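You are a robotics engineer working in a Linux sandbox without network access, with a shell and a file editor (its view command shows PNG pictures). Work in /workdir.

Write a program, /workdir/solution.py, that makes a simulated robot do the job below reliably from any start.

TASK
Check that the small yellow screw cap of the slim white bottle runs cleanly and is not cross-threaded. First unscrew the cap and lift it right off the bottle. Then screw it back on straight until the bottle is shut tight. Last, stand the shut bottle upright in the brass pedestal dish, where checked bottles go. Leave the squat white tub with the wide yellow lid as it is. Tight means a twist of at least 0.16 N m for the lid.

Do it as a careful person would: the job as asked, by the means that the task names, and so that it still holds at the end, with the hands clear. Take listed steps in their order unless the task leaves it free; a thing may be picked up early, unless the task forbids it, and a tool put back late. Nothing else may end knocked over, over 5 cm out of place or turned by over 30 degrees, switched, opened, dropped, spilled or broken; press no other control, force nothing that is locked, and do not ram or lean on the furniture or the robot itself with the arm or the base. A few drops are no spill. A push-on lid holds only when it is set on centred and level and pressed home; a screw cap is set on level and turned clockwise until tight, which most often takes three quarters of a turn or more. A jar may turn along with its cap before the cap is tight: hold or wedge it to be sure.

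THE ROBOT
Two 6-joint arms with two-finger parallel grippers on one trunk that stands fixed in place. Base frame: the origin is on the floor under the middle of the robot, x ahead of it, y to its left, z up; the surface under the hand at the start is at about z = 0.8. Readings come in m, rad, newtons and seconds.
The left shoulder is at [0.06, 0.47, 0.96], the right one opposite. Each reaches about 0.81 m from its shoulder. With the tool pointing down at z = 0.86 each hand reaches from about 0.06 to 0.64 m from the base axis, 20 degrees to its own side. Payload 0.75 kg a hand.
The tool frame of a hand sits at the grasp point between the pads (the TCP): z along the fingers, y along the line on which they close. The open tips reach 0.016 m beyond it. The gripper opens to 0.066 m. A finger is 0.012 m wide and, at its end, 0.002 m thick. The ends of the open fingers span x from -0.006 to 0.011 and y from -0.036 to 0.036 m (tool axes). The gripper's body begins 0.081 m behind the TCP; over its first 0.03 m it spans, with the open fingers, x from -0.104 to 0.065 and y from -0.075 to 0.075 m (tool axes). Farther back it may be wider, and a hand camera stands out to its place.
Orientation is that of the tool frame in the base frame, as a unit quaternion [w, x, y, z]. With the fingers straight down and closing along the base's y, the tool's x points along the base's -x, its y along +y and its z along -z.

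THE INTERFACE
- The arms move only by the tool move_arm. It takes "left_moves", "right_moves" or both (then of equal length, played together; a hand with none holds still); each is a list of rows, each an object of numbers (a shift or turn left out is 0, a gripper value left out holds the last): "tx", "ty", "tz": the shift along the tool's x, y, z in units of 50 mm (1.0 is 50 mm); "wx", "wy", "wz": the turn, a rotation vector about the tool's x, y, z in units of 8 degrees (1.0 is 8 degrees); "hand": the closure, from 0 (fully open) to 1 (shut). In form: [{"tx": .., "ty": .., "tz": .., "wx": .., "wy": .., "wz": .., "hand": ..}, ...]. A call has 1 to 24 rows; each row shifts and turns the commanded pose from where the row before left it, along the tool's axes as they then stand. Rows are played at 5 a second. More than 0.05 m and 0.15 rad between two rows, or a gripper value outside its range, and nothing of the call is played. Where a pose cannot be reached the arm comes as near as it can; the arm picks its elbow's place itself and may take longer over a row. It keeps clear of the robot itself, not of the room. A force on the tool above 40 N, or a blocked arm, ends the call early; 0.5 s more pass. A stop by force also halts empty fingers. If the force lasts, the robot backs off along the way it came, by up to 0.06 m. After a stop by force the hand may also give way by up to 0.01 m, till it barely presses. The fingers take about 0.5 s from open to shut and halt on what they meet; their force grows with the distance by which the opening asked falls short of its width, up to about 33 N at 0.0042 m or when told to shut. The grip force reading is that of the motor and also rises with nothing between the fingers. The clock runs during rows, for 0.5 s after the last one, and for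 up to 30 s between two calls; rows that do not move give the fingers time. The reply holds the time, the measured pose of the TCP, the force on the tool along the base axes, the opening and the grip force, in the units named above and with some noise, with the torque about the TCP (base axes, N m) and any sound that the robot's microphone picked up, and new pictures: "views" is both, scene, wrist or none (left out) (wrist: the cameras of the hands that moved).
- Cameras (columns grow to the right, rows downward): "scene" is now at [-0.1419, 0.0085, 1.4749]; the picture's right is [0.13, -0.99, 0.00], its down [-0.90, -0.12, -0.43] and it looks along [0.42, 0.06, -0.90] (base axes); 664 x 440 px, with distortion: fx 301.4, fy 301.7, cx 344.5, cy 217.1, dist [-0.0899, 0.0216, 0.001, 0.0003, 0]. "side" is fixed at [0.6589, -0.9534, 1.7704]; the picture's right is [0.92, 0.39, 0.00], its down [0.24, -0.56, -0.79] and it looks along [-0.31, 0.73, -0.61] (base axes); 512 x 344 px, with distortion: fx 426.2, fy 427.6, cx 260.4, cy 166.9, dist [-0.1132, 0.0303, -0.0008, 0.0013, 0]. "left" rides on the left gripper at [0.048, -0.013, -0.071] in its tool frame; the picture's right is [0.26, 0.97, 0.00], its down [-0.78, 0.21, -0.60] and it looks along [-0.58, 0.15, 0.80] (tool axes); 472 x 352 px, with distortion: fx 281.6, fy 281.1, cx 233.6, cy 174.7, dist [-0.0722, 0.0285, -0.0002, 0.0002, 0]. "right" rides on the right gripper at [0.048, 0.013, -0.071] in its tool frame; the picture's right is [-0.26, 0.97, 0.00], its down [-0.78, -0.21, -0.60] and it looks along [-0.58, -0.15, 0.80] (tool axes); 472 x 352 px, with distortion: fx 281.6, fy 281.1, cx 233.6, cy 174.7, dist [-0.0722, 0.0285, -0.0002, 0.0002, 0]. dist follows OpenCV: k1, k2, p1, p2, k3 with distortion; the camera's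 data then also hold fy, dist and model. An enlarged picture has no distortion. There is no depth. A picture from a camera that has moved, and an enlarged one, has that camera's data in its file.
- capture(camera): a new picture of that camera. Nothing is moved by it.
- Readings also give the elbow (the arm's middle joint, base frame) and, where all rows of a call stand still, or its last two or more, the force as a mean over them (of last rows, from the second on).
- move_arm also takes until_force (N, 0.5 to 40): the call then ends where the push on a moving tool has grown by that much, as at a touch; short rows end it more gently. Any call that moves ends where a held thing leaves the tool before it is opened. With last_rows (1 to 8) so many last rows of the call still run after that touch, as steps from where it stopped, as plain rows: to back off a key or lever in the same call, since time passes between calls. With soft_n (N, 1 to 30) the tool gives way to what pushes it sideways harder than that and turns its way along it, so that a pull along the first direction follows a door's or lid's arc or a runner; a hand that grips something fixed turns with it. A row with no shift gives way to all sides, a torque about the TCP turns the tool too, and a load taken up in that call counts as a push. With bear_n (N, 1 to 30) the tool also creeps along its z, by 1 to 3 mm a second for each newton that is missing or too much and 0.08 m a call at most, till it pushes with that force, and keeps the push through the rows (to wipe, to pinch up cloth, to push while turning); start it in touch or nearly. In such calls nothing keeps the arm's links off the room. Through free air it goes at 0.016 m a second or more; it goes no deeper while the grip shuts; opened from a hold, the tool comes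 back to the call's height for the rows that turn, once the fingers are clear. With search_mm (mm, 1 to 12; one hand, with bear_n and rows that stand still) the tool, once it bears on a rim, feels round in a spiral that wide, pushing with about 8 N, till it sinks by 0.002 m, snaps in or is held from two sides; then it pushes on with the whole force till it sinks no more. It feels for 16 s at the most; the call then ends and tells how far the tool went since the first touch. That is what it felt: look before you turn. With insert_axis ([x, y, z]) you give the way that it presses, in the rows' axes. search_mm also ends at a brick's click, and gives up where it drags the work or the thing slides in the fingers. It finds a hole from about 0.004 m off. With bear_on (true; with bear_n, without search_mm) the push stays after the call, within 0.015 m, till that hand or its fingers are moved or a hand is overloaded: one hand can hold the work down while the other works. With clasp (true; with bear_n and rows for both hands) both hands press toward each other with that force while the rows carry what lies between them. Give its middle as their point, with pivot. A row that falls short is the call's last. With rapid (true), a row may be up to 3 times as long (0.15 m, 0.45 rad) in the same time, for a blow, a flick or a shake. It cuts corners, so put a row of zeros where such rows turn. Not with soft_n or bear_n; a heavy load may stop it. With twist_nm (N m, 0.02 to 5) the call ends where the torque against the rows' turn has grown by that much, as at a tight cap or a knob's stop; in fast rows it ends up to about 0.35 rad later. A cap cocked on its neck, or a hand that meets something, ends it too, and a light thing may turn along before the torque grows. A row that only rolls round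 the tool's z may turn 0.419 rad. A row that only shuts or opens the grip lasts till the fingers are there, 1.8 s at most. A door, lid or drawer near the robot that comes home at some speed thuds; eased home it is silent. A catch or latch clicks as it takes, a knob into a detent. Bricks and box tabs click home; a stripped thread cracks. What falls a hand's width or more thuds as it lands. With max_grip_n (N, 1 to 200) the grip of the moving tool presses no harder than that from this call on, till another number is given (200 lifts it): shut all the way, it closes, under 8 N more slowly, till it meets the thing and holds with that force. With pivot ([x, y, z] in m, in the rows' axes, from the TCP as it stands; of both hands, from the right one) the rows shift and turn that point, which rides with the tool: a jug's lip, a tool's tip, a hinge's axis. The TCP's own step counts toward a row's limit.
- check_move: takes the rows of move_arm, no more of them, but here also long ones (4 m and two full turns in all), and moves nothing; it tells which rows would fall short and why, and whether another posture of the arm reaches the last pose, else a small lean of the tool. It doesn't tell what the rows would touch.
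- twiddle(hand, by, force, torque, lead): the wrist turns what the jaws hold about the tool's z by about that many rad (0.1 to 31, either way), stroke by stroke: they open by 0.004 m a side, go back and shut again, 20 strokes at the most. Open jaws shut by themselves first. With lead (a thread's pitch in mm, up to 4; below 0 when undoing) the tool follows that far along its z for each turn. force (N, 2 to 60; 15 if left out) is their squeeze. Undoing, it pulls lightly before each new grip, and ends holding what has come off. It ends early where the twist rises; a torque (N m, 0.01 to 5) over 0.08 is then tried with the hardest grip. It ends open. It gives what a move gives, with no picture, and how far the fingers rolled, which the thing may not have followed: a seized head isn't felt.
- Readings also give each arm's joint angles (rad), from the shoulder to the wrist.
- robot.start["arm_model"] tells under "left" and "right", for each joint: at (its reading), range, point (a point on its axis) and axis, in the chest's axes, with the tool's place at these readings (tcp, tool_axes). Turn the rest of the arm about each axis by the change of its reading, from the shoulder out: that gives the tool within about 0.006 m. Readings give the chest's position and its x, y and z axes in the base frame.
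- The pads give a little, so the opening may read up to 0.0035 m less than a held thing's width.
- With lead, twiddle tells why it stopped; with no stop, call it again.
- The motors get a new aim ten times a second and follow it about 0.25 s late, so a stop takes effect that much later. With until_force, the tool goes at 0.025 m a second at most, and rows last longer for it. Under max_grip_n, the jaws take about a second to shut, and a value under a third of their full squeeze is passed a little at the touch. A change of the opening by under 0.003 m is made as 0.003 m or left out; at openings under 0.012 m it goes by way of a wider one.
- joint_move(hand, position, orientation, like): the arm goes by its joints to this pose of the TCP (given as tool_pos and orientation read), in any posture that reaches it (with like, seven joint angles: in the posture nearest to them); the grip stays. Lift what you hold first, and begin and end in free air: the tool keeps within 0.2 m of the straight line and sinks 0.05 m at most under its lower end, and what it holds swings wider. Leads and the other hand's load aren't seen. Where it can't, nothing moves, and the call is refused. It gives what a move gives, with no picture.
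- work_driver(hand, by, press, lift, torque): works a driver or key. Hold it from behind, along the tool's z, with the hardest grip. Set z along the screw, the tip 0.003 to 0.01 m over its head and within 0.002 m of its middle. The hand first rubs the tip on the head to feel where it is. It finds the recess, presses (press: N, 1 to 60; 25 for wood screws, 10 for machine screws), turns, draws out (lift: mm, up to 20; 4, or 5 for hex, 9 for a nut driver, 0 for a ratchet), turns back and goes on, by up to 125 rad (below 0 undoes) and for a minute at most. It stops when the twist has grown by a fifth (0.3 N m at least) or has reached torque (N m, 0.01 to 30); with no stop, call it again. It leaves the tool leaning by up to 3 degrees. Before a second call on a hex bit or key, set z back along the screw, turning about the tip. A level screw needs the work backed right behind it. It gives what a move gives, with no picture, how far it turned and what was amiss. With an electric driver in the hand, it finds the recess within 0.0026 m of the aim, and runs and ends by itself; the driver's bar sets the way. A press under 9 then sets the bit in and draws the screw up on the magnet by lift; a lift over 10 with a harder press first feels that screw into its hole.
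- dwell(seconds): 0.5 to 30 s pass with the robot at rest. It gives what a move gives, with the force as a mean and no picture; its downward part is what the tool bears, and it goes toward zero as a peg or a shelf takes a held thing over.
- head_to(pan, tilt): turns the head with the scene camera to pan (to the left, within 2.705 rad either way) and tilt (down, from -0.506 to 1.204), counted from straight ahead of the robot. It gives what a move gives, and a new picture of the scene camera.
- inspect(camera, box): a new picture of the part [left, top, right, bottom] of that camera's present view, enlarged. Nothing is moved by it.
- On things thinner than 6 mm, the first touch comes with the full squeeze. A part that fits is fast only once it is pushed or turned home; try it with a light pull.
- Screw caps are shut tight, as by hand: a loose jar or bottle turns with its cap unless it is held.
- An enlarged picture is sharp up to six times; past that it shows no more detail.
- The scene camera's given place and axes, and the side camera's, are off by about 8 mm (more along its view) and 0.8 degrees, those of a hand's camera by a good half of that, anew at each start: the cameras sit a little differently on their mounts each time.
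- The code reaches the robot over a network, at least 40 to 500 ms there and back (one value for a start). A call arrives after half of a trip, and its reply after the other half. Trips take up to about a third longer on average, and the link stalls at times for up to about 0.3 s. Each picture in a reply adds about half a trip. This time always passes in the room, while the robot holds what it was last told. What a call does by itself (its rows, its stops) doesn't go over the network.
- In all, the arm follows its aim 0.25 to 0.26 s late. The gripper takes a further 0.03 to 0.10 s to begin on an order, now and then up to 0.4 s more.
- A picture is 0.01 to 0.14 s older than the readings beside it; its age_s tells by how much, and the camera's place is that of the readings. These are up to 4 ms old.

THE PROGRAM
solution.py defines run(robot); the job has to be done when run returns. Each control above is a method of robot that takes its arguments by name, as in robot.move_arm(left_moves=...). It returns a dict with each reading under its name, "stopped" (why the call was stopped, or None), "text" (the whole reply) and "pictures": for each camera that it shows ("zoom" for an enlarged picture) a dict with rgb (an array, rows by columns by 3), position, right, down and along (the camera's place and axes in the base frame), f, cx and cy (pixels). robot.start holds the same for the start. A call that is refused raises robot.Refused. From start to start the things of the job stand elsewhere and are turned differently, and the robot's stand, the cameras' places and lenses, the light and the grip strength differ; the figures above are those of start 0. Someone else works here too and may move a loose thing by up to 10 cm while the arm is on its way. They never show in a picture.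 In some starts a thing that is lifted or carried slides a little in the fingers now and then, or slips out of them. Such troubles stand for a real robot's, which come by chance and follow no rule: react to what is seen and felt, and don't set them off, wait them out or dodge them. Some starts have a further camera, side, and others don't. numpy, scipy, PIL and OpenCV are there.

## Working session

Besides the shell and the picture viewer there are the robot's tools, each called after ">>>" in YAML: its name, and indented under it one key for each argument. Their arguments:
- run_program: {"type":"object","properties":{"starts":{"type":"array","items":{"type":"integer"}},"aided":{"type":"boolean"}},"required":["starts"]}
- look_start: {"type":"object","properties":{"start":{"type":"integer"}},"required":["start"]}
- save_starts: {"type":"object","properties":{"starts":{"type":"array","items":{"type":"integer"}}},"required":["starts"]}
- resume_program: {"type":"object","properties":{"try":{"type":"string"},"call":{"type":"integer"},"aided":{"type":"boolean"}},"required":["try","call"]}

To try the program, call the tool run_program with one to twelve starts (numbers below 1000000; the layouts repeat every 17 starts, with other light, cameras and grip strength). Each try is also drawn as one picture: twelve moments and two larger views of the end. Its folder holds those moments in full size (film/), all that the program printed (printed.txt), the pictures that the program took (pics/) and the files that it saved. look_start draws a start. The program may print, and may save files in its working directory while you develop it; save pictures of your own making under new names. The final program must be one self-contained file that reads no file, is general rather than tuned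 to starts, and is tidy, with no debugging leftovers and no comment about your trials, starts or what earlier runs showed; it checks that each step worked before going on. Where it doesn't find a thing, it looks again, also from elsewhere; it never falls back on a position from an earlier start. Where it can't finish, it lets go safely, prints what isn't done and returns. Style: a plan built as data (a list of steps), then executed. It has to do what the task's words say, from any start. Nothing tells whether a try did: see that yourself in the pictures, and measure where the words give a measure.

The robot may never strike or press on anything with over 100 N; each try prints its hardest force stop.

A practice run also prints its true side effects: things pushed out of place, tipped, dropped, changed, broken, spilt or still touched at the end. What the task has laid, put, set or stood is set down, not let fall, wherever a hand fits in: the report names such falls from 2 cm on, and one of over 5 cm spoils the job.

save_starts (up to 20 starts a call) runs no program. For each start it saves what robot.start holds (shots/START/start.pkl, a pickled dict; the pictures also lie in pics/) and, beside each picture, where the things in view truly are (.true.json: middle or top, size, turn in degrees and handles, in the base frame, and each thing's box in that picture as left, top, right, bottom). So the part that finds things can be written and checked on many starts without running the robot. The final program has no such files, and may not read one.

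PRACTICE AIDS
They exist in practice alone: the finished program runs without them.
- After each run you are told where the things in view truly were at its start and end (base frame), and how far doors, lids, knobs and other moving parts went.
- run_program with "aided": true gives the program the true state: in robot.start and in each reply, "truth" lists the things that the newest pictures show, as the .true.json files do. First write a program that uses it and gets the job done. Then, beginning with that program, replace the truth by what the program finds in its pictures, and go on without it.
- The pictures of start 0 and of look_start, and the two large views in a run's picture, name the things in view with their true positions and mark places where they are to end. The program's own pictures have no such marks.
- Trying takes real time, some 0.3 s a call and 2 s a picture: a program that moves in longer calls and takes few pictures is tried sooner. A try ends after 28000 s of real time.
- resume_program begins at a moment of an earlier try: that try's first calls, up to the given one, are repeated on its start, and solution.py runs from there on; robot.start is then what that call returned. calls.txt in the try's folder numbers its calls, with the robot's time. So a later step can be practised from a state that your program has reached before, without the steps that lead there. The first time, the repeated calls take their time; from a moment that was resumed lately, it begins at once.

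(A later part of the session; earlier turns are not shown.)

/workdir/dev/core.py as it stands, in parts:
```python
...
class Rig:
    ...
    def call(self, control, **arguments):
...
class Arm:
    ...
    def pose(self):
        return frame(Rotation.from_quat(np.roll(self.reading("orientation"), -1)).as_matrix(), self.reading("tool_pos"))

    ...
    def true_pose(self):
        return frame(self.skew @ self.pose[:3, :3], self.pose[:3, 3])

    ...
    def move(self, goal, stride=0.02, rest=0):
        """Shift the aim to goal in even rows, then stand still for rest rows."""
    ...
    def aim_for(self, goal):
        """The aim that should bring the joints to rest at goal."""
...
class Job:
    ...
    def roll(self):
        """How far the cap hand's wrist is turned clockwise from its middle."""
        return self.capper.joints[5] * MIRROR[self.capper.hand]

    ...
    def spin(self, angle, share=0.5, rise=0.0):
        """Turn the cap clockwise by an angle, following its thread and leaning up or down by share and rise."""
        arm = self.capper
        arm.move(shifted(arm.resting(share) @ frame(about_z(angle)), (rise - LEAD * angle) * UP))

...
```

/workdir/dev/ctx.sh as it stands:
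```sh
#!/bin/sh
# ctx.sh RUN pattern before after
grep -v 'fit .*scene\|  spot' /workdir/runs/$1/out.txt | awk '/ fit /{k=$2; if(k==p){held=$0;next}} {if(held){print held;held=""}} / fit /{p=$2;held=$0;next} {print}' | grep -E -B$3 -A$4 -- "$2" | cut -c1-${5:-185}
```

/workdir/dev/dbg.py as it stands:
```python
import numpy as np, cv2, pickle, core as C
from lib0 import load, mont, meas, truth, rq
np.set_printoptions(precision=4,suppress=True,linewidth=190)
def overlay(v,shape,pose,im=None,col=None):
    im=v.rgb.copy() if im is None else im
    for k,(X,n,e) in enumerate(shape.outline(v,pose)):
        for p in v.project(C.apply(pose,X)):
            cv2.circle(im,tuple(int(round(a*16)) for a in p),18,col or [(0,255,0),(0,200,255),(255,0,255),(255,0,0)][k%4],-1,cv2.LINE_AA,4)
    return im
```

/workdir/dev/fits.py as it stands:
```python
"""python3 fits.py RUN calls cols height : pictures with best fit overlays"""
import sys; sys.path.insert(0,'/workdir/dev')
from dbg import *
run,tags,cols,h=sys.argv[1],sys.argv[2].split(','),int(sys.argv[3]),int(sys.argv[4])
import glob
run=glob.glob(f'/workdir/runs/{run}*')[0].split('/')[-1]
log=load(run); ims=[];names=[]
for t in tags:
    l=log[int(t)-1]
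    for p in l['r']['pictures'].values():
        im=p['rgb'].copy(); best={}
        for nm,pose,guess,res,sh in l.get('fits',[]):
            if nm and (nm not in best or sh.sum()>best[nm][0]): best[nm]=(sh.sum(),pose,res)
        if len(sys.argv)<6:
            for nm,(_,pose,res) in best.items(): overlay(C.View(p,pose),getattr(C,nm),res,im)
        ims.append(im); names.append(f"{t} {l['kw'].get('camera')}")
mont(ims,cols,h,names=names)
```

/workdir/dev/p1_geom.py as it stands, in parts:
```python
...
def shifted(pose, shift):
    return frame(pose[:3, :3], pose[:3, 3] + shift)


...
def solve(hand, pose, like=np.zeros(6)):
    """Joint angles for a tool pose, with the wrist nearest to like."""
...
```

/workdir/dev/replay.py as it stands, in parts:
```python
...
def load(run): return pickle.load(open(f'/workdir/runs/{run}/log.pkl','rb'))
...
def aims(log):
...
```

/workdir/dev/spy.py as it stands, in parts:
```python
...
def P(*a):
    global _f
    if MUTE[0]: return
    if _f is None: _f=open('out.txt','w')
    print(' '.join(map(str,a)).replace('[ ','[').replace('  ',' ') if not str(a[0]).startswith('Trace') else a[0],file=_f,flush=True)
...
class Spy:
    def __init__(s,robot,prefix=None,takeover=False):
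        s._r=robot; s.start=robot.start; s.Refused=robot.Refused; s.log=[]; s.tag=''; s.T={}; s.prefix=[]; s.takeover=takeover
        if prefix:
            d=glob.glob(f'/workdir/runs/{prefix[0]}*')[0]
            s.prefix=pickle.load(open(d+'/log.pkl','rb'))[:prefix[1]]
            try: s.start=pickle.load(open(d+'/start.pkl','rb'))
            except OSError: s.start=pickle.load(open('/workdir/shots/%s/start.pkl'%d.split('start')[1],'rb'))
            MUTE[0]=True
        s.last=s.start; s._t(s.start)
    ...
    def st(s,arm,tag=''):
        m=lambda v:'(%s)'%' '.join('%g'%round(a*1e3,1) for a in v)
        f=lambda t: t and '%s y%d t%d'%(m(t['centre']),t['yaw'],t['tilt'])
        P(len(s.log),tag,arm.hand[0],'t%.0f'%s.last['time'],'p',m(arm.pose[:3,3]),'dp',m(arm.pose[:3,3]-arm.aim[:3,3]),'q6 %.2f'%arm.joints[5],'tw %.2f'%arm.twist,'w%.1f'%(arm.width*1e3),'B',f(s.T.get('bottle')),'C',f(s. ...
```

```bash
cd /workdir/dev; sh ctx.sh 018_start1 'PRINT Could not' 48 22 190
```

```text
GRASP right 30 0 0.064
25  reach [-1.9 -0.7 -1.3] r t26 p (389 14 968.7) dp (-3.2 -4.5 -9.2) q6 0.01 tw -0.01 w66.0 B (438 106 866) y-63 t0 C (438 106 927) y-63 t0
 spot bottle True [0.4593 0.1149 0.8  ] offset [0. 0. 0.]
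 spot dish True [0.4166 0.2911 0.8  ] offset [0. 0. 0.]
 spot tub True [0.4465 -0.1882 0.8  ] offset [0. 0. 0.]
   fit 29 right BOTTLE d [-22.4 -7.  9.7] at [433.7 111.9 809.9] tilt [2.7 -3.5] [0.82 0.  1. ]
 plumb [441.2 102.1 806.4] skew [-3.5 -2.7 0. ]
30  reach [-1.3 0. -2.1] r t29 p (398.4 45 904.3) dp (-0.7 -1.2 -4.6) q6 0.06 tw 0.03 w66.0 B (438 106 866) y-63 t0 C (438 106 927) y-63 t0
   fit 31 right BOTTLE d [8.5 -7.1 2. ] at [448.7 93.3 808.5] tilt [0.9 1.5] [0.91 0.92 0.91]
 plumb [450.3 95.9 811. ] skew [-1.8 -3.8 -0.1]
32  reach [-0.6 -0.6 -2.7] r t31 p (422.6 59.4 872.3) dp (-3.9 -3 -9.5) q6 0.05 tw -0.02 w66.0 B (438 106 866) y-63 t0 C (438 106 927) y-63 t0
   fit 33 right BOTTLE d [-1.7 0.7 0. ] at [448.6 96.4 811. ] tilt [0. 0.2] [0.71 0.33 0.84]
 plumb [448.5 96.5 810.9] skew [-1.7 -3.8 -0.1]
35  reach [0.7 -0.5 -1.4] r t36 p (448 94.4 873.5) dp (-3.9 -4.9 -38.2) q6 0.04 tw 0.08 w66.0 B (438 106 866) y-63 t0 C (438 106 927) y-63 t0
38  grip F27 r t41 p (447.3 95 874.2) dp (-1.8 -2.2 -9.9) q6 -0.06 tw 0.09 w47.2 B (442 103 867) y-62 t0 C (442 103 928) y-62 t0
   fit 39 right BOTTLE d [-0.9 -0.7 -2.6] at [448.2 97.1 808.4] tilt [-0.5 -1.2] [0.8 0.42 0.71]
 held True w47 [448.2 97.1 797.4] tilt [-0.5 -1.2] grip at -65.9 true foot-seat [ 45. -176.  -59.5] tilt 0 dish [397. 279. 838.]
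41  reach [0. -0.2 0.2] r t46 p (447.9 96.2 982) dp (1.5 1 -42.1) q6 0.08 tw -0.08 w47.2 B (444 104 974) y-63 t1 C (443 105 1035) y-63 t1
   fit 42 right BOTTLE d [-0.2 -0.3 -0.1] at [449.3 98.1 916.1] tilt [-1.1 -1.2] [0.75 0.5 0.75]
 held True w47 [449.3 98.1 905.1] tilt [-1.1 -1.2] grip at -66.0 true foot-seat [ 48.1 -176.1  47.5] tilt 1 dish [397. 279. 838.]
 spot dish True [0.4058 0.2726 0.8  ] offset [-10.8 -18.5  0. ]
 spot tub True [0.4358 -0.2067 0.8  ] offset [-10.8 -18.5  0. ]
46  reach [-1.4 -0.4 -1.6] r t51 p (381 99 980.3) dp (-0.5 -2.5 -45) q6 0.06 tw 0.07 w47.2 B (376 107 972) y-58 t2 C (377 108 1033) y-58 t2
   fit 47 right BOTTLE d [-0. -0. 0.] at [380.6 98.9 914.4] tilt [0.4 0.5] [0.8 0.5 0.75]
 held True w47 [380.6 98.9 903.4] tilt [0.4 0.5] grip at -65.9 true foot-seat [-20. -174.2  45.5] tilt 2 dish [397. 279. 838.]
49  reach [-0.6 -1.9 -5.7] r t56 p (381.9 97.6 901.2) dp (-4 -4.1 -37) q6 0.10 tw -0.05 w47.2 B (376 105 893) y-58 t2 C (377 107 954) y-58 t2
   fit 50 right BOTTLE d [0.1 0.1 0.1] at [382.  97.9 835.3] tilt [0. 0.3] [0.78 0.5 0.92]
 held True w47 [382.  97.9 824.4] tilt [0. 0.3] grip at -65.9 true foot-seat [-22.1 -176.2 -33.5] tilt 2 dish [397. 279. 838.]
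55  descend True [0.5 1.6 10.5] r t63 p (382.9 101 887.3) dp (-2.8 -2.7 -9.7) q6 -0.06 tw 0.08 w47.2 B (377 108 879) y-57 t1 C (378 109 940) y-57 t1
59  reach [-0.2 -0.2 2.2] l t68 p (301 500.2 1151.2) dp (-0.9 -0.3 -2.3) q6 -0.13 tw -0.00 w66.0 B (377 107 877) y-57 t1 C (378 108 938) y-57 t1
60  parked l t70 p (302.5 500.5 1095.3) dp (2.5 0.5 -4.7) q6 -0.13 tw 0.01 w66.0 B (377 107 877) y-57 t1 C (377 108 938) y-57 t1
63  reach [-0.8 -0.7 -4.8] r t74 p (361.6 67.2 912) dp (-0.7 -3 -30.7) q6 -0.05 tw -0.01 w66.0 B (376 105 866) y-57 t0 C (376 105 927) y-57 t0
65  parked r t78 p (305.2 -500.4 1093.9) dp (5.2 -0.4 -6.1) q6 -0.13 tw -0.03 w66.0 B (376 105 866) y-57 t0 C (376 105 927) y-57 t0
 spot bottle True [0.3841 0.096 0.8  ] offset [-10.8 -18.5  0. ]
 spot dish True [0.4058 0.2726 0.8  ] offset [-10.8 -18.5  0. ]
 spot tub True [0.4358 -0.2067 0.8  ] offset [-10.8 -18.5  0. ]
 front 0.319
GRASP right 15 0 0.064
72  reach [-0.2 0.7 -0.9] r t89 p (316.7 -20.7 969.1) dp (-1 -1.8 -21.9) q6 0.01 tw 0.05 w66.0 B (376 105 866) y-57 t0 C (376 105 927) y-57 t0
 spot bottle True [0.384 0.0958 0.8  ] offset [-10.8 -18.5  0. ]
 spot dish True [0.4059 0.2726 0.8  ] offset [-10.8 -18.5  0. ]
 spot tub True [0.4335 -0.206  0.8  ] offset [-10.8 -18.5  0. ]
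   fit 76 right BOTTLE d [-0.5 11.5 10.4] at [381.4 113.7 810.7] tilt [1.9 -5.3] [0.69 0.25 0.95]
 plumb [386.6 98.2 797.8] skew [-6.6 -1.2 -0. ]
78  reach [-0.9 1.3 -0.2] r t94 p (345.9 32.8 890.3) dp (-3.4 -2.7 -8.3) q6 0.08 tw -0.08 w66.0 B (376 105 866) y-57 t0 C (376 105 927) y-57 t0
   fit 79 right BOTTLE d [ 4.9 -10.5  1.9] at [391.9 85.9 799.7] tilt [-0.3 1.4] [0.78 0.5 0.86]
 plumb [390.1 86.8 783.2] skew [-6.3 0.4 0.1]
   >> 82 move_arm ['stops so far: 1, the hardest at 40 N', 'stopped in row 3 (right hand): the force on the tool passed its limit at 40 N (the readings are from after the stop); the commande
PRINT Could not take hold of the bottle: the right arm was stopped in row 3 (right hand): the force on the tool passed its limit at 40 N (the readings are from after the stop); the commanded
   >> 83 move_arm ['stops so far: 1, the hardest at 40 N']
   >> 84 move_arm ['stops so far: 1, the hardest at 40 N']
   >> 85 move_arm ['stops so far: 1, the hardest at 40 N']
85  reach [1.8 2. 5.8] r t103 p (343 16.4 880.3) dp (1 -0.9 -14.1) q6 0.07 tw -0.00 w66.0 B (376 105 866) y-57 t0 C (376 105 927) y-57 t0
   >> 86 move_arm ['stops so far: 1, the hardest at 40 N']
   >> 87 joint_move ['stops so far: 1, the hardest at 40 N']
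87  parked r t109 p (302.5 -500 1090) dp (2.5 0 -10) q6 -0.13 tw -0.04 w66.0 B (376 105 866) y-57 t0 C (376 105 927) y-57 t0
STEP 87 find the bottle, the dish and the tub t109
   >> 88 head_to ['stops so far: 1, the hardest at 40 N']
 spot bottle True [0.3901 0.0868 0.8  ] offset [-4.6 -27.5  0. ]
 spot dish True [0.4121 0.2636 0.8  ] offset [-4.6 -27.5  0. ]
 spot tub True [0.4419 -0.2158 0.8  ] offset [-4.6 -27.5  0. ]
 front 0.325
STEP 91 take hold of the bottle t110
 place None
GRASP right 15 0 0.064
   >> 92 move_arm ['stops so far: 1, the hardest at 40 N']
   >> 93 move_arm ['stops so far: 1, the hardest at 40 N']
   >> 94 move_arm ['stops so far: 1, the hardest at 40 N']
94  reach [-0.2 0.4 -1. ] r t120 p (321 -29.1 969) dp (-2.1 -5.5 -7.4) q6 0.01 tw 0.07 w66.0 B (376 105 866) y-57 t0 C (376 105 927) y-57 t0
 spot bottle True [0.3901 0.0868 0.8  ] offset [-4.6 -27.5  0. ]
 spot dish True [0.4121 0.2636 0.8  ] offset [-4.6 -27.5  0. ]
```

```bash
cd /workdir/dev; grep -E 'fit (29|31|76|79) ' ../runs/018_start1/out.txt | cut -c1-140; python3 fits.py 018_start1 29,31,76,79 2 460
```

```text
   fit 29 right BOTTLE d [-2.5 4.3 0.1] at [433.7 111.9 809.9] tilt [2.7 -3.5] [0.8 0. 1. ]
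   fit 29 right BOTTLE d [0.5 6.6 8.4] at [433.7 111.9 809.9] tilt [2.6 -3.5] [0.8 0. 1. ]
   fit 29 right BOTTLE d [-22.4 -7.  9.7] at [433.7 111.9 809.9] tilt [2.7 -3.5] [0.82 0.  1. ]
   fit 31 right BOTTLE d [-12.6 -14.6 -5.3] at [448.6 93.2 808.6] tilt [1.1 1.7] [0.92 0.92 0.91]
   fit 31 right BOTTLE d [-4. -22.9 -7. ] at [448.6 93.2 808.6] tilt [1.1 1.7] [0.92 0.92 0.91]
   fit 31 right BOTTLE d [8.5 -7.1 2. ] at [448.7 93.3 808.5] tilt [0.9 1.5] [0.91 0.92 0.91]
   fit 76 right BOTTLE d [0.9 10.8 0.2] at [383.3 117. 811.1] tilt [1.2 -6.5] [0.79 0.25 0.99]
   fit 76 right BOTTLE d [18.8 20.7 -4.7] at [378.3 108.3 810.7] tilt [2.8 -3.5] [0.77 0.33 0.92]
   fit 76 right BOTTLE d [-0.5 11.5 10.4] at [381.4 113.7 810.7] tilt [1.9 -5.3] [0.69 0.25 0.95]
   fit 79 right BOTTLE d [-11.1 -20.7 -12.6] at [391.7 85.5 800.1] tilt [0. 2.] [0.75 0.58 0.86]
   fit 79 right BOTTLE d [13.1 2.9 -3.7] at [393.  86.4 784.2] tilt [-1.6 0.2] [0.81 0.01 0.8 ]
   fit 79 right BOTTLE d [ 4.9 -10.5  1.9] at [391.9 85.9 799.7] tilt [-0.3 1.4] [0.78 0.5 0.86]
```

View /tmp/a.png

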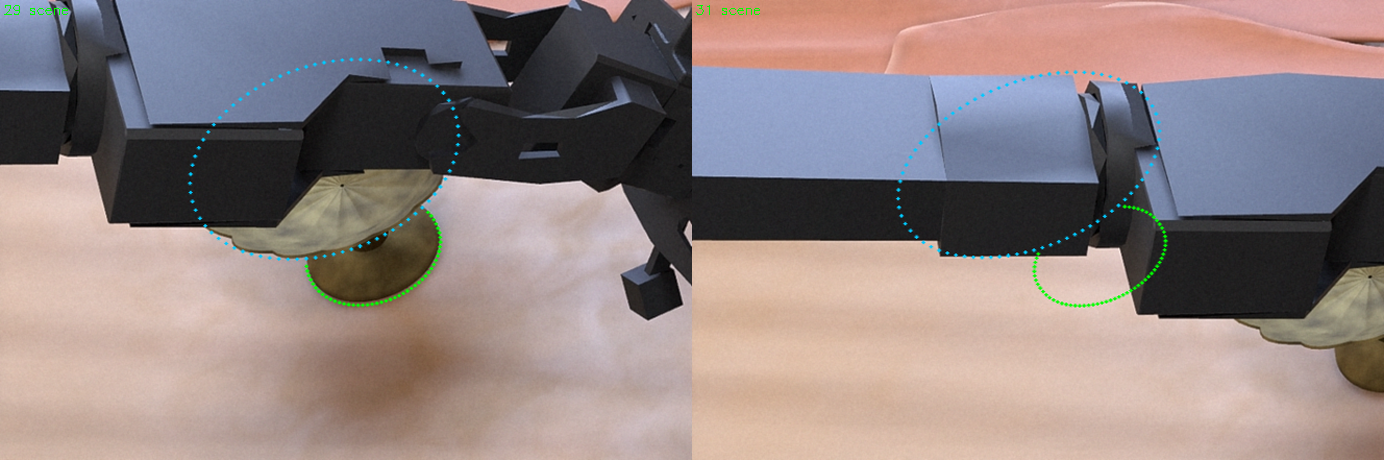

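```bash
cd /workdir/dev; sed -i "s#^run=glob.*#run=sorted(glob.glob(f'/workdir/runs/{run}*'))[0].split('/')[-1]#" fits.py; sed -i "s#d=glob.glob(f'/workdir/runs/{prefix\[0\]}\*')\[0\]#d=sorted(glob.glob(f'/workdir/runs/{prefix[0]}*'))[0]#" spy.py; cat dbg.py; python3 fits.py 018_start1 29,31,76,79 2 460
```

```text
import numpy as np, cv2, pickle, core as C
from lib0 import load, mont, meas, truth, rq
np.set_printoptions(precision=4,suppress=True,linewidth=190)
def overlay(v,shape,pose,im=None,col=None):
    im=v.rgb.copy() if im is None else im
    for k,(X,n,e) in enumerate(shape.outline(v,pose)):
        for p in v.project(C.apply(pose,X)):
            cv2.circle(im,tuple(int(round(a*16)) for a in p),18,col or [(0,255,0),(0,200,255),(255,0,255),(255,0,0)][k%4],-1,cv2.LINE_AA,4)
    return im
```

View /tmp/a.png

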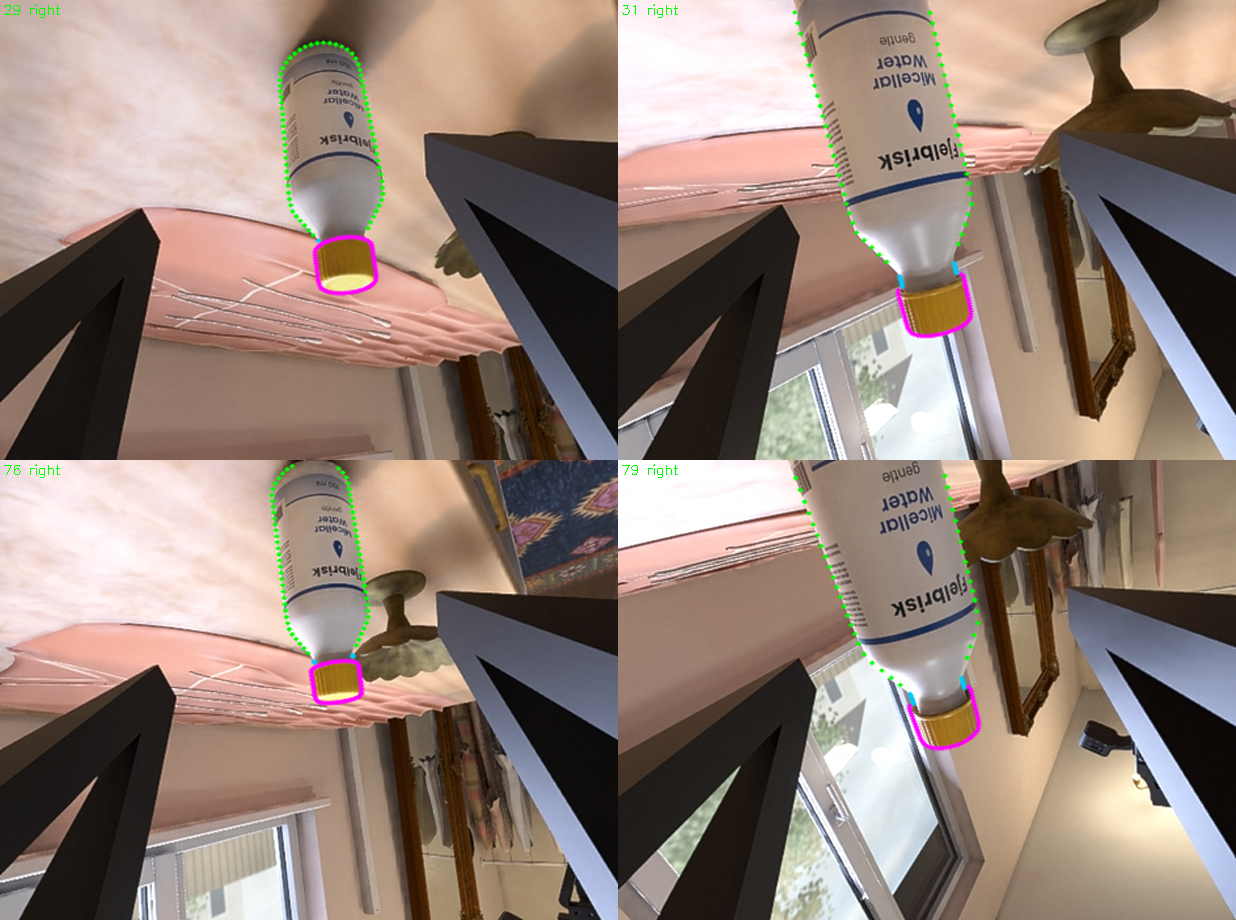

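```bash
cd /workdir/dev; cat > desc.py <<'E'
import sys,glob,re,pickle,numpy as np
import core as C, replay
for d in sys.argv[1:]:
  for d in sorted(glob.glob(f'/workdir/runs/{d}')):
    run=d.split('/')[-1]
    try: log=replay.load(run)
    except OSError: continue
    A=list(replay.aims(log))
    for line in open(d+'/out.txt'):
        m=re.match(r'(\d+)\s+descend (\w+) \[(.*?)\] (\w) .* w(\d+)',line)
        if not m or int(m[5])<40: continue
        n=int(m[1]); h={'l':'left','r':'right'}[m[4]]
        k=n-1
        while log[k-1]['call']=='move_arm': k-=1
        z=[(A[i][0]['last'][h+'_tool_pos'][2],A[i][1][h][2,3],A[i][0]['T']['bottle']['centre'][2],A[i][0]['last'][h+'_ft_force'][2]) for i in range(k,n)]
        print(run,n,m[2],m[3].split()[-1],'| z/lag/Fz',' '.join('%.1f/%.0f/%.0f'%((a-z[-1][0])*1e3,(a-b)*1e3,f) for a,b,c,f in z),'| B %.0f'%(z[-1][2]*1e3))
E
python3 desc.py '017*' '018*'
```

```text
017_start0 191 True -0.5 | z/lag/Fz 23.7/-0/6 11.9/-1/6 9.9/-2/4 9.8/-1/4 8.7/-0/6 5.8/-1/6 4.1/-0/7 2.1/0/6 0.3/1/7 0.0/3/13 | B 927
017_start10 191 True 3.7 | z/lag/Fz 15.2/-5/5 6.0/-7/4 3.2/-11/-4 3.4/-11/-3 2.7/-10/-2 0.6/-11/-1 0.6/-9/2 0.0/-7/4 | B 931
017_start10 213 True 0.2 | z/lag/Fz 18.6/-5/5 9.4/-6/6 8.9/-7/0 7.9/-7/1 4.5/-9/1 4.4/-8/1 2.3/-9/1 -0.3/-10/1 -0.1/-8/4 0.0/-5/6 | B 927
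017_start2 58 True -1.3 | z/lag/Fz 23.8/0/6 14.3/0/8 11.2/-1/6 8.8/-2/5 7.8/-2/6 5.9/-2/6 4.7/-1/6 2.9/-1/6 0.7/-1/6 0.0/1/9 0.0/4/14 | B 867
017_start2 261 True 1.7 | z/lag/Fz 18.2/-6/3 9.7/-6/5 8.1/-7/4 6.0/-8/5 4.9/-7/4 4.3/-6/6 1.4/-7/4 0.7/-5/5 0.0/-3/7 | B 928
017_start2 282 True 1.2 | z/lag/Fz 18.2/-6/5 10.3/-8/5 8.3/-9/3 7.2/-9/4 5.7/-9/4 4.3/-8/4 2.7/-8/5 0.0/-8/4 0.0/-6/5 | B 928
018_start1 55 True 10.5 | z/lag/Fz 7.9/-13/3 0.7/-14/4 0.9/-13/3 -1.1/-13/4 0.0/-10/5 | B 879
018_start1 361 True -1.1 | z/lag/Fz 22.6/-2/5 13.2/-2/6 10.9/-3/5 9.1/-3/3 9.1/-2/5 6.9/-2/6 4.8/-1/6 2.1/-2/6 0.4/-1/8 0.1/0/9 0.0/3/13 | B 927
018_start11 185 True 1.5 | z/lag/Fz 21.2/-1/4 12.1/-1/5 9.1/-1/6 7.9/-1/5 5.6/-1/6 2.5/-2/5 1.3/-2/6 0.3/-1/6 0.0/1/11 | B 930
018_start11 206 True 0.5 | z/lag/Fz 21.0/-4/-2 14.1/-1/6 10.4/-1/6 7.3/-2/6 6.9/-1/5 5.0/-1/5 2.1/-1/5 0.6/-1/8 0.2/1/9 0.0/3/14 | B 928
018_start11 227 True -0. | z/lag/Fz 21.5/-2/4 13.4/-1/4 11.0/-1/5 8.5/-2/6 7.4/-1/5 5.0/-2/5 2.2/-2/4 0.9/-2/6 0.5/-1/8 0.0/2/11 | B 927
018_start12 190 True 0.6 | z/lag/Fz 17.7/-13/-1 13.8/-8/1 12.0/-6/5 9.3/-6/6 6.1/-7/4 3.2/-8/5 0.7/-9/4 0.4/-8/4 0.2/-6/4 0.0/-4/6 | B 930
018_start12 212 True 2. | z/lag/Fz 15.5/-7/5 6.4/-8/5 5.9/-11/1 4.2/-13/-2 3.4/-13/-2 2.7/-12/-1 0.4/-13/-2 -0.3/-12/2 0.0/-9/3 | B 931
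018_start13 187 True 0.2 | z/lag/Fz 22.4/-1/5 13.2/-1/5 9.4/-3/6 8.3/-2/5 6.1/-3/6 4.8/-3/7 2.7/-3/6 0.7/-3/7 0.0/-1/8 0.0/1/11 | B 928
018_start13 209 True -1. | z/lag/Fz 22.1/-2/5 13.9/-3/7 11.4/-3/5 10.1/-3/5 8.1/-3/5 6.0/-3/5 3.9/-3/6 1.9/-3/6 0.4/-2/7 0.0/-1/9 0.0/3/14 | B 927
018_start14 66 True 0.1 | z/lag/Fz 21.1/-3/0 12.4/-1/8 10.0/-2/6 8.9/-1/5 6.5/-2/4 3.4/-3/4 3.0/-2/6 1.6/-1/4 0.0/-1/6 0.0/2/10 | B 867
018_start3 435 True 0.2 | z/lag/Fz 20.7/-3/2 13.5/-2/7 10.3/-3/8 8.8/-2/8 6.9/-2/7 4.8/-2/7 3.2/-2/7 0.9/-2/7 0.4/-1/7 0.0/2/10 | B 928
018_start3 457 True -0.2 | z/lag/Fz 23.0/-6/2 14.0/-2/7 10.5/-2/8 8.8/-2/7 6.3/-3/6 5.5/-2/7 3.3/-2/6 1.7/-2/7 0.0/-1/8 0.0/1/9 | B 928
018_start3 478 True -0.3 | z/lag/Fz 21.4/-7/-3 14.1/-2/6 11.2/-2/5 8.8/-3/5 7.0/-3/7 5.3/-3/5 3.8/-2/7 0.6/-3/6 0.1/-2/7 0.0/0/9 | B 927
018_start4 192 True 4.3 | z/lag/Fz 17.1/-9/-1 5.6/-6/4 1.1/-11/-4 1.8/-11/-5 2.1/-11/-5 0.3/-11/-2 -0.2/-9/1 0.0/-7/5 | B 931
018_start4 216 True -0. | z/lag/Fz 18.0/-6/6 13.5/-6/6 11.5/-6/5 7.2/-8/4 6.8/-7/5 5.7/-7/5 3.3/-7/5 1.7/-6/5 0.9/-5/9 0.0/-2/12 | B 927
018_start5 62 True -1. | z/lag/Fz 21.5/-0/4 13.6/-1/6 12.2/-1/5 9.6/-1/5 7.8/-1/6 5.7/-1/5 4.9/-0/6 2.8/-0/6 0.3/-0/7 0.1/2/8 0.0/5/14 | B 866
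018_start5 252 True -0. | z/lag/Fz 19.5/-5/5 11.5/-5/4 9.9/-6/4 8.6/-5/5 7.8/-4/5 6.0/-4/5 3.7/-4/5 0.6/-4/4 0.1/-3/8 0.0/-1/8 | B 928
018_start5 275 True -1.1 | z/lag/Fz 19.9/-3/6 11.7/-3/5 10.6/-5/5 9.7/-4/5 7.6/-5/4 6.5/-4/6 4.1/-4/5 2.4/-4/5 0.3/-4/6 0.1/-2/8 0.0/1/10 | B 927
018_start7 192 True 2.1 | z/lag/Fz 20.7/1/6 10.0/1/7 7.2/-1/6 6.0/-1/6 4.9/-1/6 2.8/-1/8 1.2/-1/8 0.0/0/10 0.0/3/15 | B 929
018_start7 213 True 0.4 | z/lag/Fz 23.2/0/7 14.9/-0/7 9.8/-1/7 8.2/-1/7 6.8/-0/7 4.6/-0/8 2.7/-0/8 0.4/-1/7 -0.2/1/13 0.0/4/16 | B 928
018_start8 253 True 2.3 | z/lag/Fz 20.8/-1/6 9.4/-2/7 7.5/-3/5 5.4/-4/3 4.5/-3/4 3.0/-3/4 2.3/-1/6 0.4/-1/8 0.0/2/10 | B 927
018_start9 185 True 2.1 | z/lag/Fz 22.6/1/8 9.9/0/7 8.2/-0/7 6.8/-0/8 4.9/-0/7 3.3/0/8 0.7/-0/7 0.0/1/10 0.0/4/14 | B 927
```

```bash
cd /workdir/dev; grep -E 'fit [0-9]+ (left|right) BOTTLE|plumb|GRASP|PRINT' ../runs/018_start8/out.txt | head -42 | cut -c1-125; python3 fits.py 018_start8 29,31,65,68 2 460
```

```text
GRASP left 30 0 0.064
   fit 29 left BOTTLE d [4.8 1.5 -3. ] at [429.8 -44.1 785.2] tilt [-1.9 -6.2] [1. 0. 1.]
   fit 29 left BOTTLE d [-1.7 -5. -3.3] at [429.8 -44.1 785.2] tilt [-1.9 -6.2] [1. 0. 1.]
   fit 29 left BOTTLE d [-28.8 16.8 15.6] at [427.1 -45.7 815.7] tilt [-2.1 -2.9] [0.47 0.08 0.44]
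 plumb [423.9 -63.7 793.2] skew [-6.2 1.9 -0. ]
   fit 31 left BOTTLE d [-8.7 15.1 -6. ] at [419.1 -70.1 789.8] tilt [0.2 -0.8] [1. 1. 1.]
   fit 31 left BOTTLE d [-6.5 -8.7 -1.1] at [419.2 -70.2 789.8] tilt [0.2 -0.7] [1. 1. 1.]
   fit 31 left BOTTLE d [-4.5 -7.4 -3.4] at [419.2 -70.2 789.8] tilt [0.2 -0.7] [1. 1. 1.]
 plumb [419.5 -71.5 790.8] skew [-6.9 1.9 -0. ]
   fit 33 left BOTTLE d [-8.7 14.3 -11.7] at [416.2 -73.6 790.4] tilt [0.7 0.3] [0.9 0.5 0.86]
   fit 33 left BOTTLE d [-2. -13.4  5.9] at [414.4 -68.5 787.3] tilt [0.6 -0.4] [0.71 0.42 0.81]
   fit 33 left BOTTLE d [-2.5 -1.7 -0.4] at [416.2 -73.7 790.4] tilt [0.7 0.4] [0.9 0.5 0.86]
 plumb [416.9 -73.3 790.5] skew [-6.5 1.2 -0.1]
   fit 40 left BOTTLE d [1.7 1.1 -1.6] at [419.2 -72.7 788.9] tilt [-0.4 0.4] [0.79 0.5 0.83]
PRINT Could not take hold of the bottle: the left arm was stopped in row 13 (left hand): the held thing left the tool; the co
GRASP left 15 30 0.064
   fit 65 left BOTTLE d [-6.5 9.7 3. ] at [436.8 -81.5 810.6] tilt [-5.1 -4.9] [1.  0.33 0.98]
   fit 65 left BOTTLE d [42.1 0.1 -7.1] at [431.3 -79.6 810.9] tilt [-3.7 -5.3] [0.87 0.33 0.99]
   fit 65 left BOTTLE d [-12.6 -14.5  3.3] at [389.9 -113.8 803.5] tilt [-0.7 -4.2] [0.48 0.08 0.36]
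 plumb [422.4 -95.4 802. ] skew [-4.9 5.1 0. ]
   fit 68 left BOTTLE d [-16.3 -9.  -0.7] at [425.2 -113.8 808. ] tilt [0.3 1.5] [0.49 0.75 0.57]
   fit 68 left BOTTLE d [13.5 -12.5 11. ] at [413.7 -109.5 817.5] tilt [0. 2.5] [1.  0.67 0.88]
   fit 68 left BOTTLE d [0.8 14.  1. ] at [422.7 -80.8 803. ] tilt [0.5 -0.6] [0.26 0.42 0.48]
 plumb [413.7 -106.2 815.4] skew [-2.6 4.8 0.1]
   fit 70 left BOTTLE d [-13.  7.5 -14.2] at [414.5 -105.9 815.5] tilt [-0.1 0.2] [0.94 0.33 0.71]
   fit 70 left BOTTLE d [10.9 -1.6 1.5] at [415.2 -106.1 798.9] tilt [-0.9 0.4] [0.83 0.01 0.61]
   fit 70 left BOTTLE d [0.5 0.6 0. ] at [414.5 -105.9 815.4] tilt [-0.2 0.2] [0.92 0.33 0.71]
 plumb [414.3 -105.7 815.3] skew [-2.6 4.9 0.1]
   fit 77 left BOTTLE d [0.9 -0.3 -1.6] at [416.8 -106.2 813.7] tilt [-1.4 0.2] [0.74 0.  0.9 ]
   fit 84 right BOTTLE d [1.7 0.4 2.2] at [415.5 -98. 799.4] tilt [-0.8 0.5] [0.88 0.  1. ]
   fit 84 right BOTTLE d [-0.6 -3.2 31.6] at [415.5 -98. 799.3] tilt [-0.8 0.5] [0.88 0.  1. ]
   fit 84 right BOTTLE d [-2.3 8.8 -0.6] at [415.5 -98. 799.4] tilt [-0.8 0.5] [0.88 0.  1. ]
 plumb [412.4 -96.1 799.5] skew [0.5 0.8 0. ]
   fit 87 right BOTTLE d [0.1 0.7 0. ] at [412.6 -96.1 799.8] tilt [0.1 -0. ] [0.83 0.  1. ]
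   fit 87 right BOTTLE d [-1.9 -2.4 21.8] at [412.6 -96.1 799.8] tilt [0.1 -0. ] [0.83 0.  1. ]
   fit 87 right BOTTLE d [0.3 -0.  0.3] at [412.6 -96.1 799.8] tilt [0.1 -0. ] [0.83 0.  1. ]
 plumb [412.9 -96.1 799.8] skew [0.5 0.7 0. ]
   fit 89 right BOTTLE d [0.3 0.3 0. ] at [413.1 -96.4 800.2] tilt [0. -0.] [0.87 0.  1. ]
   fit 89 right BOTTLE d [-2.4 -2.1 19.2] at [413.1 -96.4 800.2] tilt [0. -0.] [0.87 0.  1. ]
   fit 89 right BOTTLE d [0.3 -0.3 0.4] at [413.1 -96.4 800.2] tilt [0. -0.] [0.87 0.  1. ]
 plumb [413.2 -96.5 800.2] skew [0.5 0.7 0. ]
   fit 108 right BOTTLE d [1.5 0.4 1.5] at [414.5 -95.9 801.8] tilt [-0.2 0.1] [0.73 0.  1. ]
```

View /tmp/a.png

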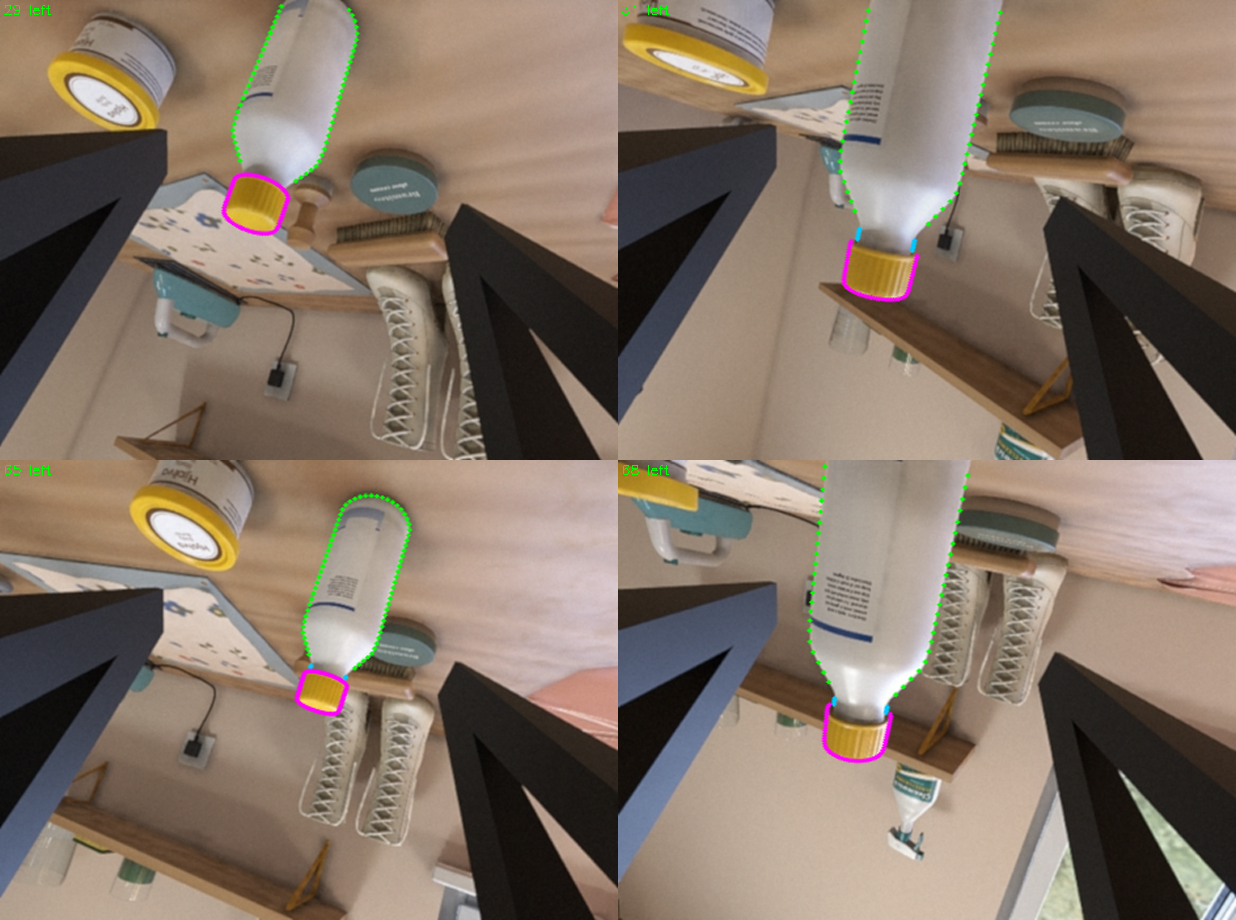

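```bash
cd /workdir; cp dev/core.py dev/core018.py; cat > solution.py <<'E'
import sys; sys.path.insert(0,'/workdir/dev')
import devrun, core as C, numpy as np
from spy import P
def exp(job,S):
    arm=job.capper
    for k in range(5): job.spin(-0.15,share=1,rise=0.003)
    P('plain')
    for k in range(3): job.spin(-0.3,share=1,rise=0.003)
def run(robot): devrun.run(robot,prefix=('018_start14',231),exp=exp)
E
```

```text
(no output)
```

>>> resume_program:
  try: "018_start14"
  call: 231

```text
start 14: the program ran to its end; ended at 295 s after 8 calls; force stops 0; side effects: nail remover is still touched; nail remover/cap is still touched; picture: runs/020_start14/film.png
truly, at the start (base frame, m): micellar water bottle middle [0.286, -0.307, 0.866], turned -113.0 degrees; pedestal dish top [0.345, 0.128, 0.856], turned -74.0 degrees; lid middle [0.286, -0.307, 0.927], turned -113.0 degrees; lid middle [0.33, -0.409, 0.848], turned -90.0 degrees; body butter jar middle [0.33, -0.409, 0.825], turned -90.0 degrees; right yoke tassel cord middle [0.624, 0.561, 0.805]; pedestal dish middle [0.345, 0.128, 0.838], turned -74.0 degrees; right neck tassel cord middle [0.696, 0.585, 0.805]
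truly, at the end (base frame, m): micellar water bottle middle [0.26, -0.224, 0.867], turned -98.0 degrees; pedestal dish top [0.345, 0.128, 0.856], turned -74.0 degrees; lid middle [0.259, -0.225, 0.942], turned 116.0 degrees; lid middle [0.33, -0.409, 0.848], turned -90.0 degrees; body butter jar middle [0.33, -0.409, 0.825], turned -90.0 degrees; polish dauber middle [0.52, -0.08, 0.837], turned -90.0 degrees; polish lid middle [0.53, 0.01, 0.815], turned -90.0 degrees; pedestal dish middle [0.345, 0.128, 0.838], turned -74.0 degrees; polish tin middle [0.53, 0.01, 0.808], turned -90.0 degrees; shoe brush middle [0.625, -0.05, 0.82], turned -85.0 degrees; neck scarf middle [0.661, -0.401, 0.805], its own corners [[0.482, -0.212, 0.809], [0.478, -0.559, 0.805], [0.82, -0.575, 0.812], [0.825, -0.229, 0.805]], 100% lying open
truly, parts that move: fourth bench drawer slides from 0 (shut) to 340 (open) mm: 0 at the start, 0 to 0 on the way, 0 at the end
Could not set the cap back on straight: the cap does not go down to its thread. Trying again.
```

```bash
cd /workdir; cut -c1-170 runs/020_start14/out.txt; cat > solution.py <<'E'
import sys; sys.path.insert(0,'/workdir/dev')
import devrun, core as C, numpy as np
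from spy import P
from scipy.spatial.transform import Rotation
def exp(job,S):
    arm=job.holder
    def jump(goal):
        t=S.last['time']
        r=job.rig.call('joint_move',hand=arm.hand,position=goal[:3,3].tolist(),orientation=np.roll(Rotation.from_matrix(goal[:3,:3]).as_quat(),1).tolist(),like=np.insert(C.solve(arm.hand,goal,arm.joints),2,0).tolist())
        arm.aim=goal; S.st(arm,'jump %.1f'%(S.last['time']-t)); P(arm.joints,C.solve(arm.hand,goal,arm.joints))
    S.st(arm); P(arm.joints)
    g0=arm.pose
    for d in (0.045,0.03,0.027,0.024,0.021,0.018,0.06):
        goal=C.shifted(g0,0.008*C.UP-d*arm.true_pose[:3,2])
        a=arm.aim_for(goal)
        try: arm.move(a,0.01,rest=3); S.st(arm,'moved'); P(arm.joints)
        except C.Changed: jump(a)
        P('err',np.round((arm.pose[:3,3]-goal[:3,3])*1e3,1))
def run(robot): devrun.run(robot,prefix=('018_start3',484),exp=exp)
E
```

```text
231  grip F33 r t281 p (265 -225 936.8) dp (-2 -1.7 -7) q6 2.85 tw 0.02 w26.1 B (260 -223 867) y-98 t0 C (260 -224 931) y22 t0
STEP 231 unscrew the cap t281
232   spin r t287 p (264.5 -225.3 938.4) dp (-2.3 -2.5 -12.1) q6 2.70 tw 0.03 w26.1 B (260 -223 867) y-98 t0 C (260 -224 931) y22 t0
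233   spin r t288 p (264.4 -225.8 940.3) dp (-1.8 -2.7 -11.8) q6 2.56 tw 0.05 w26.1 B (260 -223 867) y-98 t0 C (260 -224 931) y22 t0
234   spin r t289 p (264.1 -225.7 941.1) dp (-2 -2 -12.9) q6 2.40 tw 0.07 w26.1 B (260 -223 867) y-98 t0 C (260 -224 931) y22 t0
235   spin r t290 p (264 -226 942.3) dp (-1.8 -2.4 -12.5) q6 2.26 tw -0.03 w26.1 B (260 -223 867) y-98 t0 C (260 -224 931) y22 t0
236   spin r t291 p (264 -226 943.6) dp (-1.7 -2.1 -12.4) q6 2.11 tw 0.01 w26.1 B (260 -223 867) y-98 t0 C (260 -224 931) y22 t0
plain
237   spin r t292 p (263.6 -226.2 945.2) dp (-2 -2.3 -12.1) q6 1.81 tw -0.01 w26.0 B (260 -223 867) y-98 t0 C (260 -224 931) y22 t0
238   spin r t294 p (263.5 -226.3 946.9) dp (-1.7 -2.1 -12) q6 1.51 tw 0.00 w26.0 B (260 -223 867) y-98 t0 C (260 -224 931) y22 t0
239   spin r t295 p (262.9 -227 948.3) dp (-2.2 -2.7 -12.3) q6 1.21 tw 0.03 w26.0 B (260 -223 867) y-98 t0 C (260 -224 931) y22 t0
END true foot-seat [-85. -350.  -59.5] tilt 0 dish [345. 128. 838.]
```

>>> resume_program:
  try: "018_start3"
  call: 484

```text
start 3: the program ran to its end; ended at 830 s after 8 calls; force stops 0; side effects: nail remover tipped; nail remover was dropped, not set down; picture: runs/021_start3/film.png
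truly, at the start (base frame, m): micellar water bottle middle [0.443, -0.145, 0.866], turned -134.0 degrees; pedestal dish top [0.357, 0.209, 0.856], turned 89.0 degrees; lid middle [0.443, -0.145, 0.927], turned -134.0 degrees; pedestal dish middle [0.357, 0.209, 0.838], turned 89.0 degrees; lid middle [0.38, -0.262, 0.848], turned -90.0 degrees; body butter jar middle [0.38, -0.262, 0.825], turned -90.0 degrees; polish dauber middle [0.57, -0.18, 0.837], turned -90.0 degrees; polish lid middle [0.58, -0.09, 0.815], turned -90.0 degrees; polish tin middle [0.58, -0.09, 0.808], turned -90.0 degrees
truly, at the end (base frame, m): micellar water bottle middle [0.445, -0.06, 0.823], turned -171.0 degrees; pedestal dish top [0.357, 0.209, 0.856], turned 89.0 degrees; pedestal dish middle [0.357, 0.209, 0.838], turned 89.0 degrees; lid middle [0.434, 0.0, 0.823], turned -169.0 degrees; lid middle [0.38, -0.262, 0.848], turned -90.0 degrees; second bench drawer middle [0.458, 0.392, 0.673], slid to 0.0 (shut 0.0, open 0.34); body butter jar middle [0.38, -0.262, 0.825], turned -90.0 degrees; right yoke tassel cord middle [0.674, 0.461, 0.805]; polish lid middle [0.58, -0.09, 0.815], turned -90.0 degrees
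truly, parts that move: third bench drawer slides from 0 (shut) to 340 (open) mm: -0 at the start, -0 to -0 on the way, -0 at the end; second bench drawer slides from 0 (shut) to 340 (open) mm: 0 at the start, 0 to 0 on the way, 0 at the end
Could not set the cap back on straight: the cap does not go down to its thread. Trying again.
Could not screw the cap tight: the cap binds before it is down. Trying again.
Could not pick the bottle up: the left arm was stopped in row 10 (left hand): the held thing left the tool; the commanded pose is now the measured one. Trying again.
Could not pick the bottle up: the left arm was stopped in row 12 (left hand): the held thing left the tool; the commanded pose is now the measured one. Trying again.
```

```bash
cd /workdir; cut -c1-200 runs/021_start3/out.txt
```

```text
484 l t805 p (357.8 209.4 929.8) dp (-2.6 2 -9.6) q6 0.05 tw 0.05 w65.9 B (358 211 927) y-115 t2 C (359 212 988) y177 t2
[0.7156 -0.1141 2.4508 -0.0846 -0.0764 0.049 ]
   >> 485 move_arm ["left hand out of reach, approached as far as the arm can: row 4 (row 4: the arm can't take that pose from this posture; short by 0.005 m and 0.0 rad)"]
486 jump 4.3 l t818 p (330.8 234.1 963.5) dp (-0.5 -0.1 -8.9) q6 -0.28 tw 0.02 w65.9 B (358 211 927) y-115 t2 C (359 212 988) y177 t2
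[0.7054 -0.3288 2.5096 0.2324 0.0877 -0.2768] [0.71  -0.3518 2.5089 0.1158 0.0837 -0.1541]
err [-0.2 0.4 -1.1]
487 moved l t820 p (339.2 225.9 956.1) dp (-3.2 4.3 -6.3) q6 -0.08 tw -0.10 w65.9 B (358 211 927) y-115 t2 C (359 212 988) y177 t2
[0.7151 -0.2684 2.491  0.1637 0.0383 -0.0821]
err [-0.9 0.2 0.3]
488 moved l t822 p (342.4 223.9 953.9) dp (-3.9 2.7 -6.2) q6 -0.19 tw -0.05 w65.9 B (358 211 927) y-115 t2 C (359 212 988) y177 t2
[0.7144 -0.2498 2.4822 0.1567 0.0295 -0.1913]
err [0.7 -0.1 0. ]
489 moved l t824 p (343.6 223.2 951.6) dp (-4.3 2.9 -6.5) q6 -0.33 tw -0.07 w65.9 B (358 211 927) y-115 t2 C (359 212 988) y177 t2
[0.7127 -0.2389 2.4807 0.2935 0.0225 -0.3289]
err [0.1 0.9 -0.5]
490 moved l t825 p (345.8 221.7 950.2) dp (-3.3 4.3 -6.5) q6 -0.44 tw -0.02 w65.9 B (358 211 927) y-115 t2 C (359 212 988) y177 t2
[0.712 -0.2263 2.4748 0.4058 0.0158 -0.4399]
err [0.5 1. -0.2]
491 moved l t827 p (346.9 220.4 948.1) dp (-3.7 4.3 -6) q6 -0.45 tw -0.06 w65.9 B (358 211 927) y-115 t2 C (359 212 988) y177 t2
[0.7152 -0.215  2.4736 0.4127 0.0036 -0.4459]
err [-0.2 1.3 -0.5]
492 moved l t830 p (322.7 241.3 974.5) dp (0.5 -1 -6.3) q6 -0.12 tw 0.00 w65.9 B (358 211 927) y-115 t2 C (359 212 988) y177 t2
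[0.7102 -0.3968 2.5233 0.0791 0.1345 -0.1172]
err [0.8 -0.2 0.9]
END true foot-seat [-1.1 -0.1 0.5] tilt 2 dish [358. 210. 838.]
```

```bash
cd /workdir/runs/021_start3; ls film; tail -12 calls.txt; python3 - <<'E'
import pickle,numpy as np
np.set_printoptions(precision=3,suppress=True,linewidth=200)
a=pickle.load(open('log.pkl','rb')); b=pickle.load(open('../018_start3/log.pkl','rb'))
for l in (a[483],b[483],a[484],b[484],a[485]): r=l['last']; print(r['time'],r['left_tool_pos'],r['left_joint angles'],r['left_ft_force'])
print(a[485]['r']['text'][:300])
E
```

```text
00_345s.png
01_386s.png
02_407s.png
03_451s.png
04_476s.png
05_529s.png
06_557s.png
07_618s.png
08_652s.png
09_724s.png
10_762s.png
11_830s.png
481 802.1 s move_arm
482 802.5 s inspect
483 803.7 s move_arm
484 804.8 s move_arm
485 813.9 s move_arm
486 818.2 s joint_move
487 820.1 s move_arm
488 822.0 s move_arm
489 823.7 s move_arm
490 825.4 s move_arm
491 827.1 s move_arm
492 829.6 s move_arm
804.8 [0.3578, 0.2094, 0.9298] [0.714, -0.113, 0.0, 2.449, -0.112, -0.073, 0.075] [-0.9, 0.4, -5.6]
793.1 [0.3586, 0.2092, 0.9315] [0.716, -0.115, 0.0, 2.449, -0.051, -0.079, 0.017] [-3.1, 3.1, -4.4]
813.9 [0.3453, 0.2229, 0.9504] [0.714, -0.23, 0.0, 2.484, -0.183, 0.002, 0.15] [11.5, -7.5, -4.5]
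794.8 [0.3447, 0.2228, 0.9513] [0.716, -0.232, 0.0, 2.484, -0.113, 0.003, 0.079] [10.6, -9.7, -2.6]
818.2 [0.3308, 0.2341, 0.9635] [0.707, -0.328, 0.0, 2.508, 0.216, 0.087, -0.262] [9.4, -7.9, -0.9]
time: 818.2
left_tool_pos: [0.3308, 0.2341, 0.9635]
left_orientation: [0.398, 0.336, 0.841, -0.146]
left_ft_force: [9.4, -7.9, -0.9]
left_moment: [0.21, 0.34, -0.05]
left_gripper_width: 0.0659
left_grasp_force: 0.0
left_joint angles: [0.707, -0.328, 0.0, 2.508, 0.216, 0.087, -0.262]
left_elbow: [0.0
```

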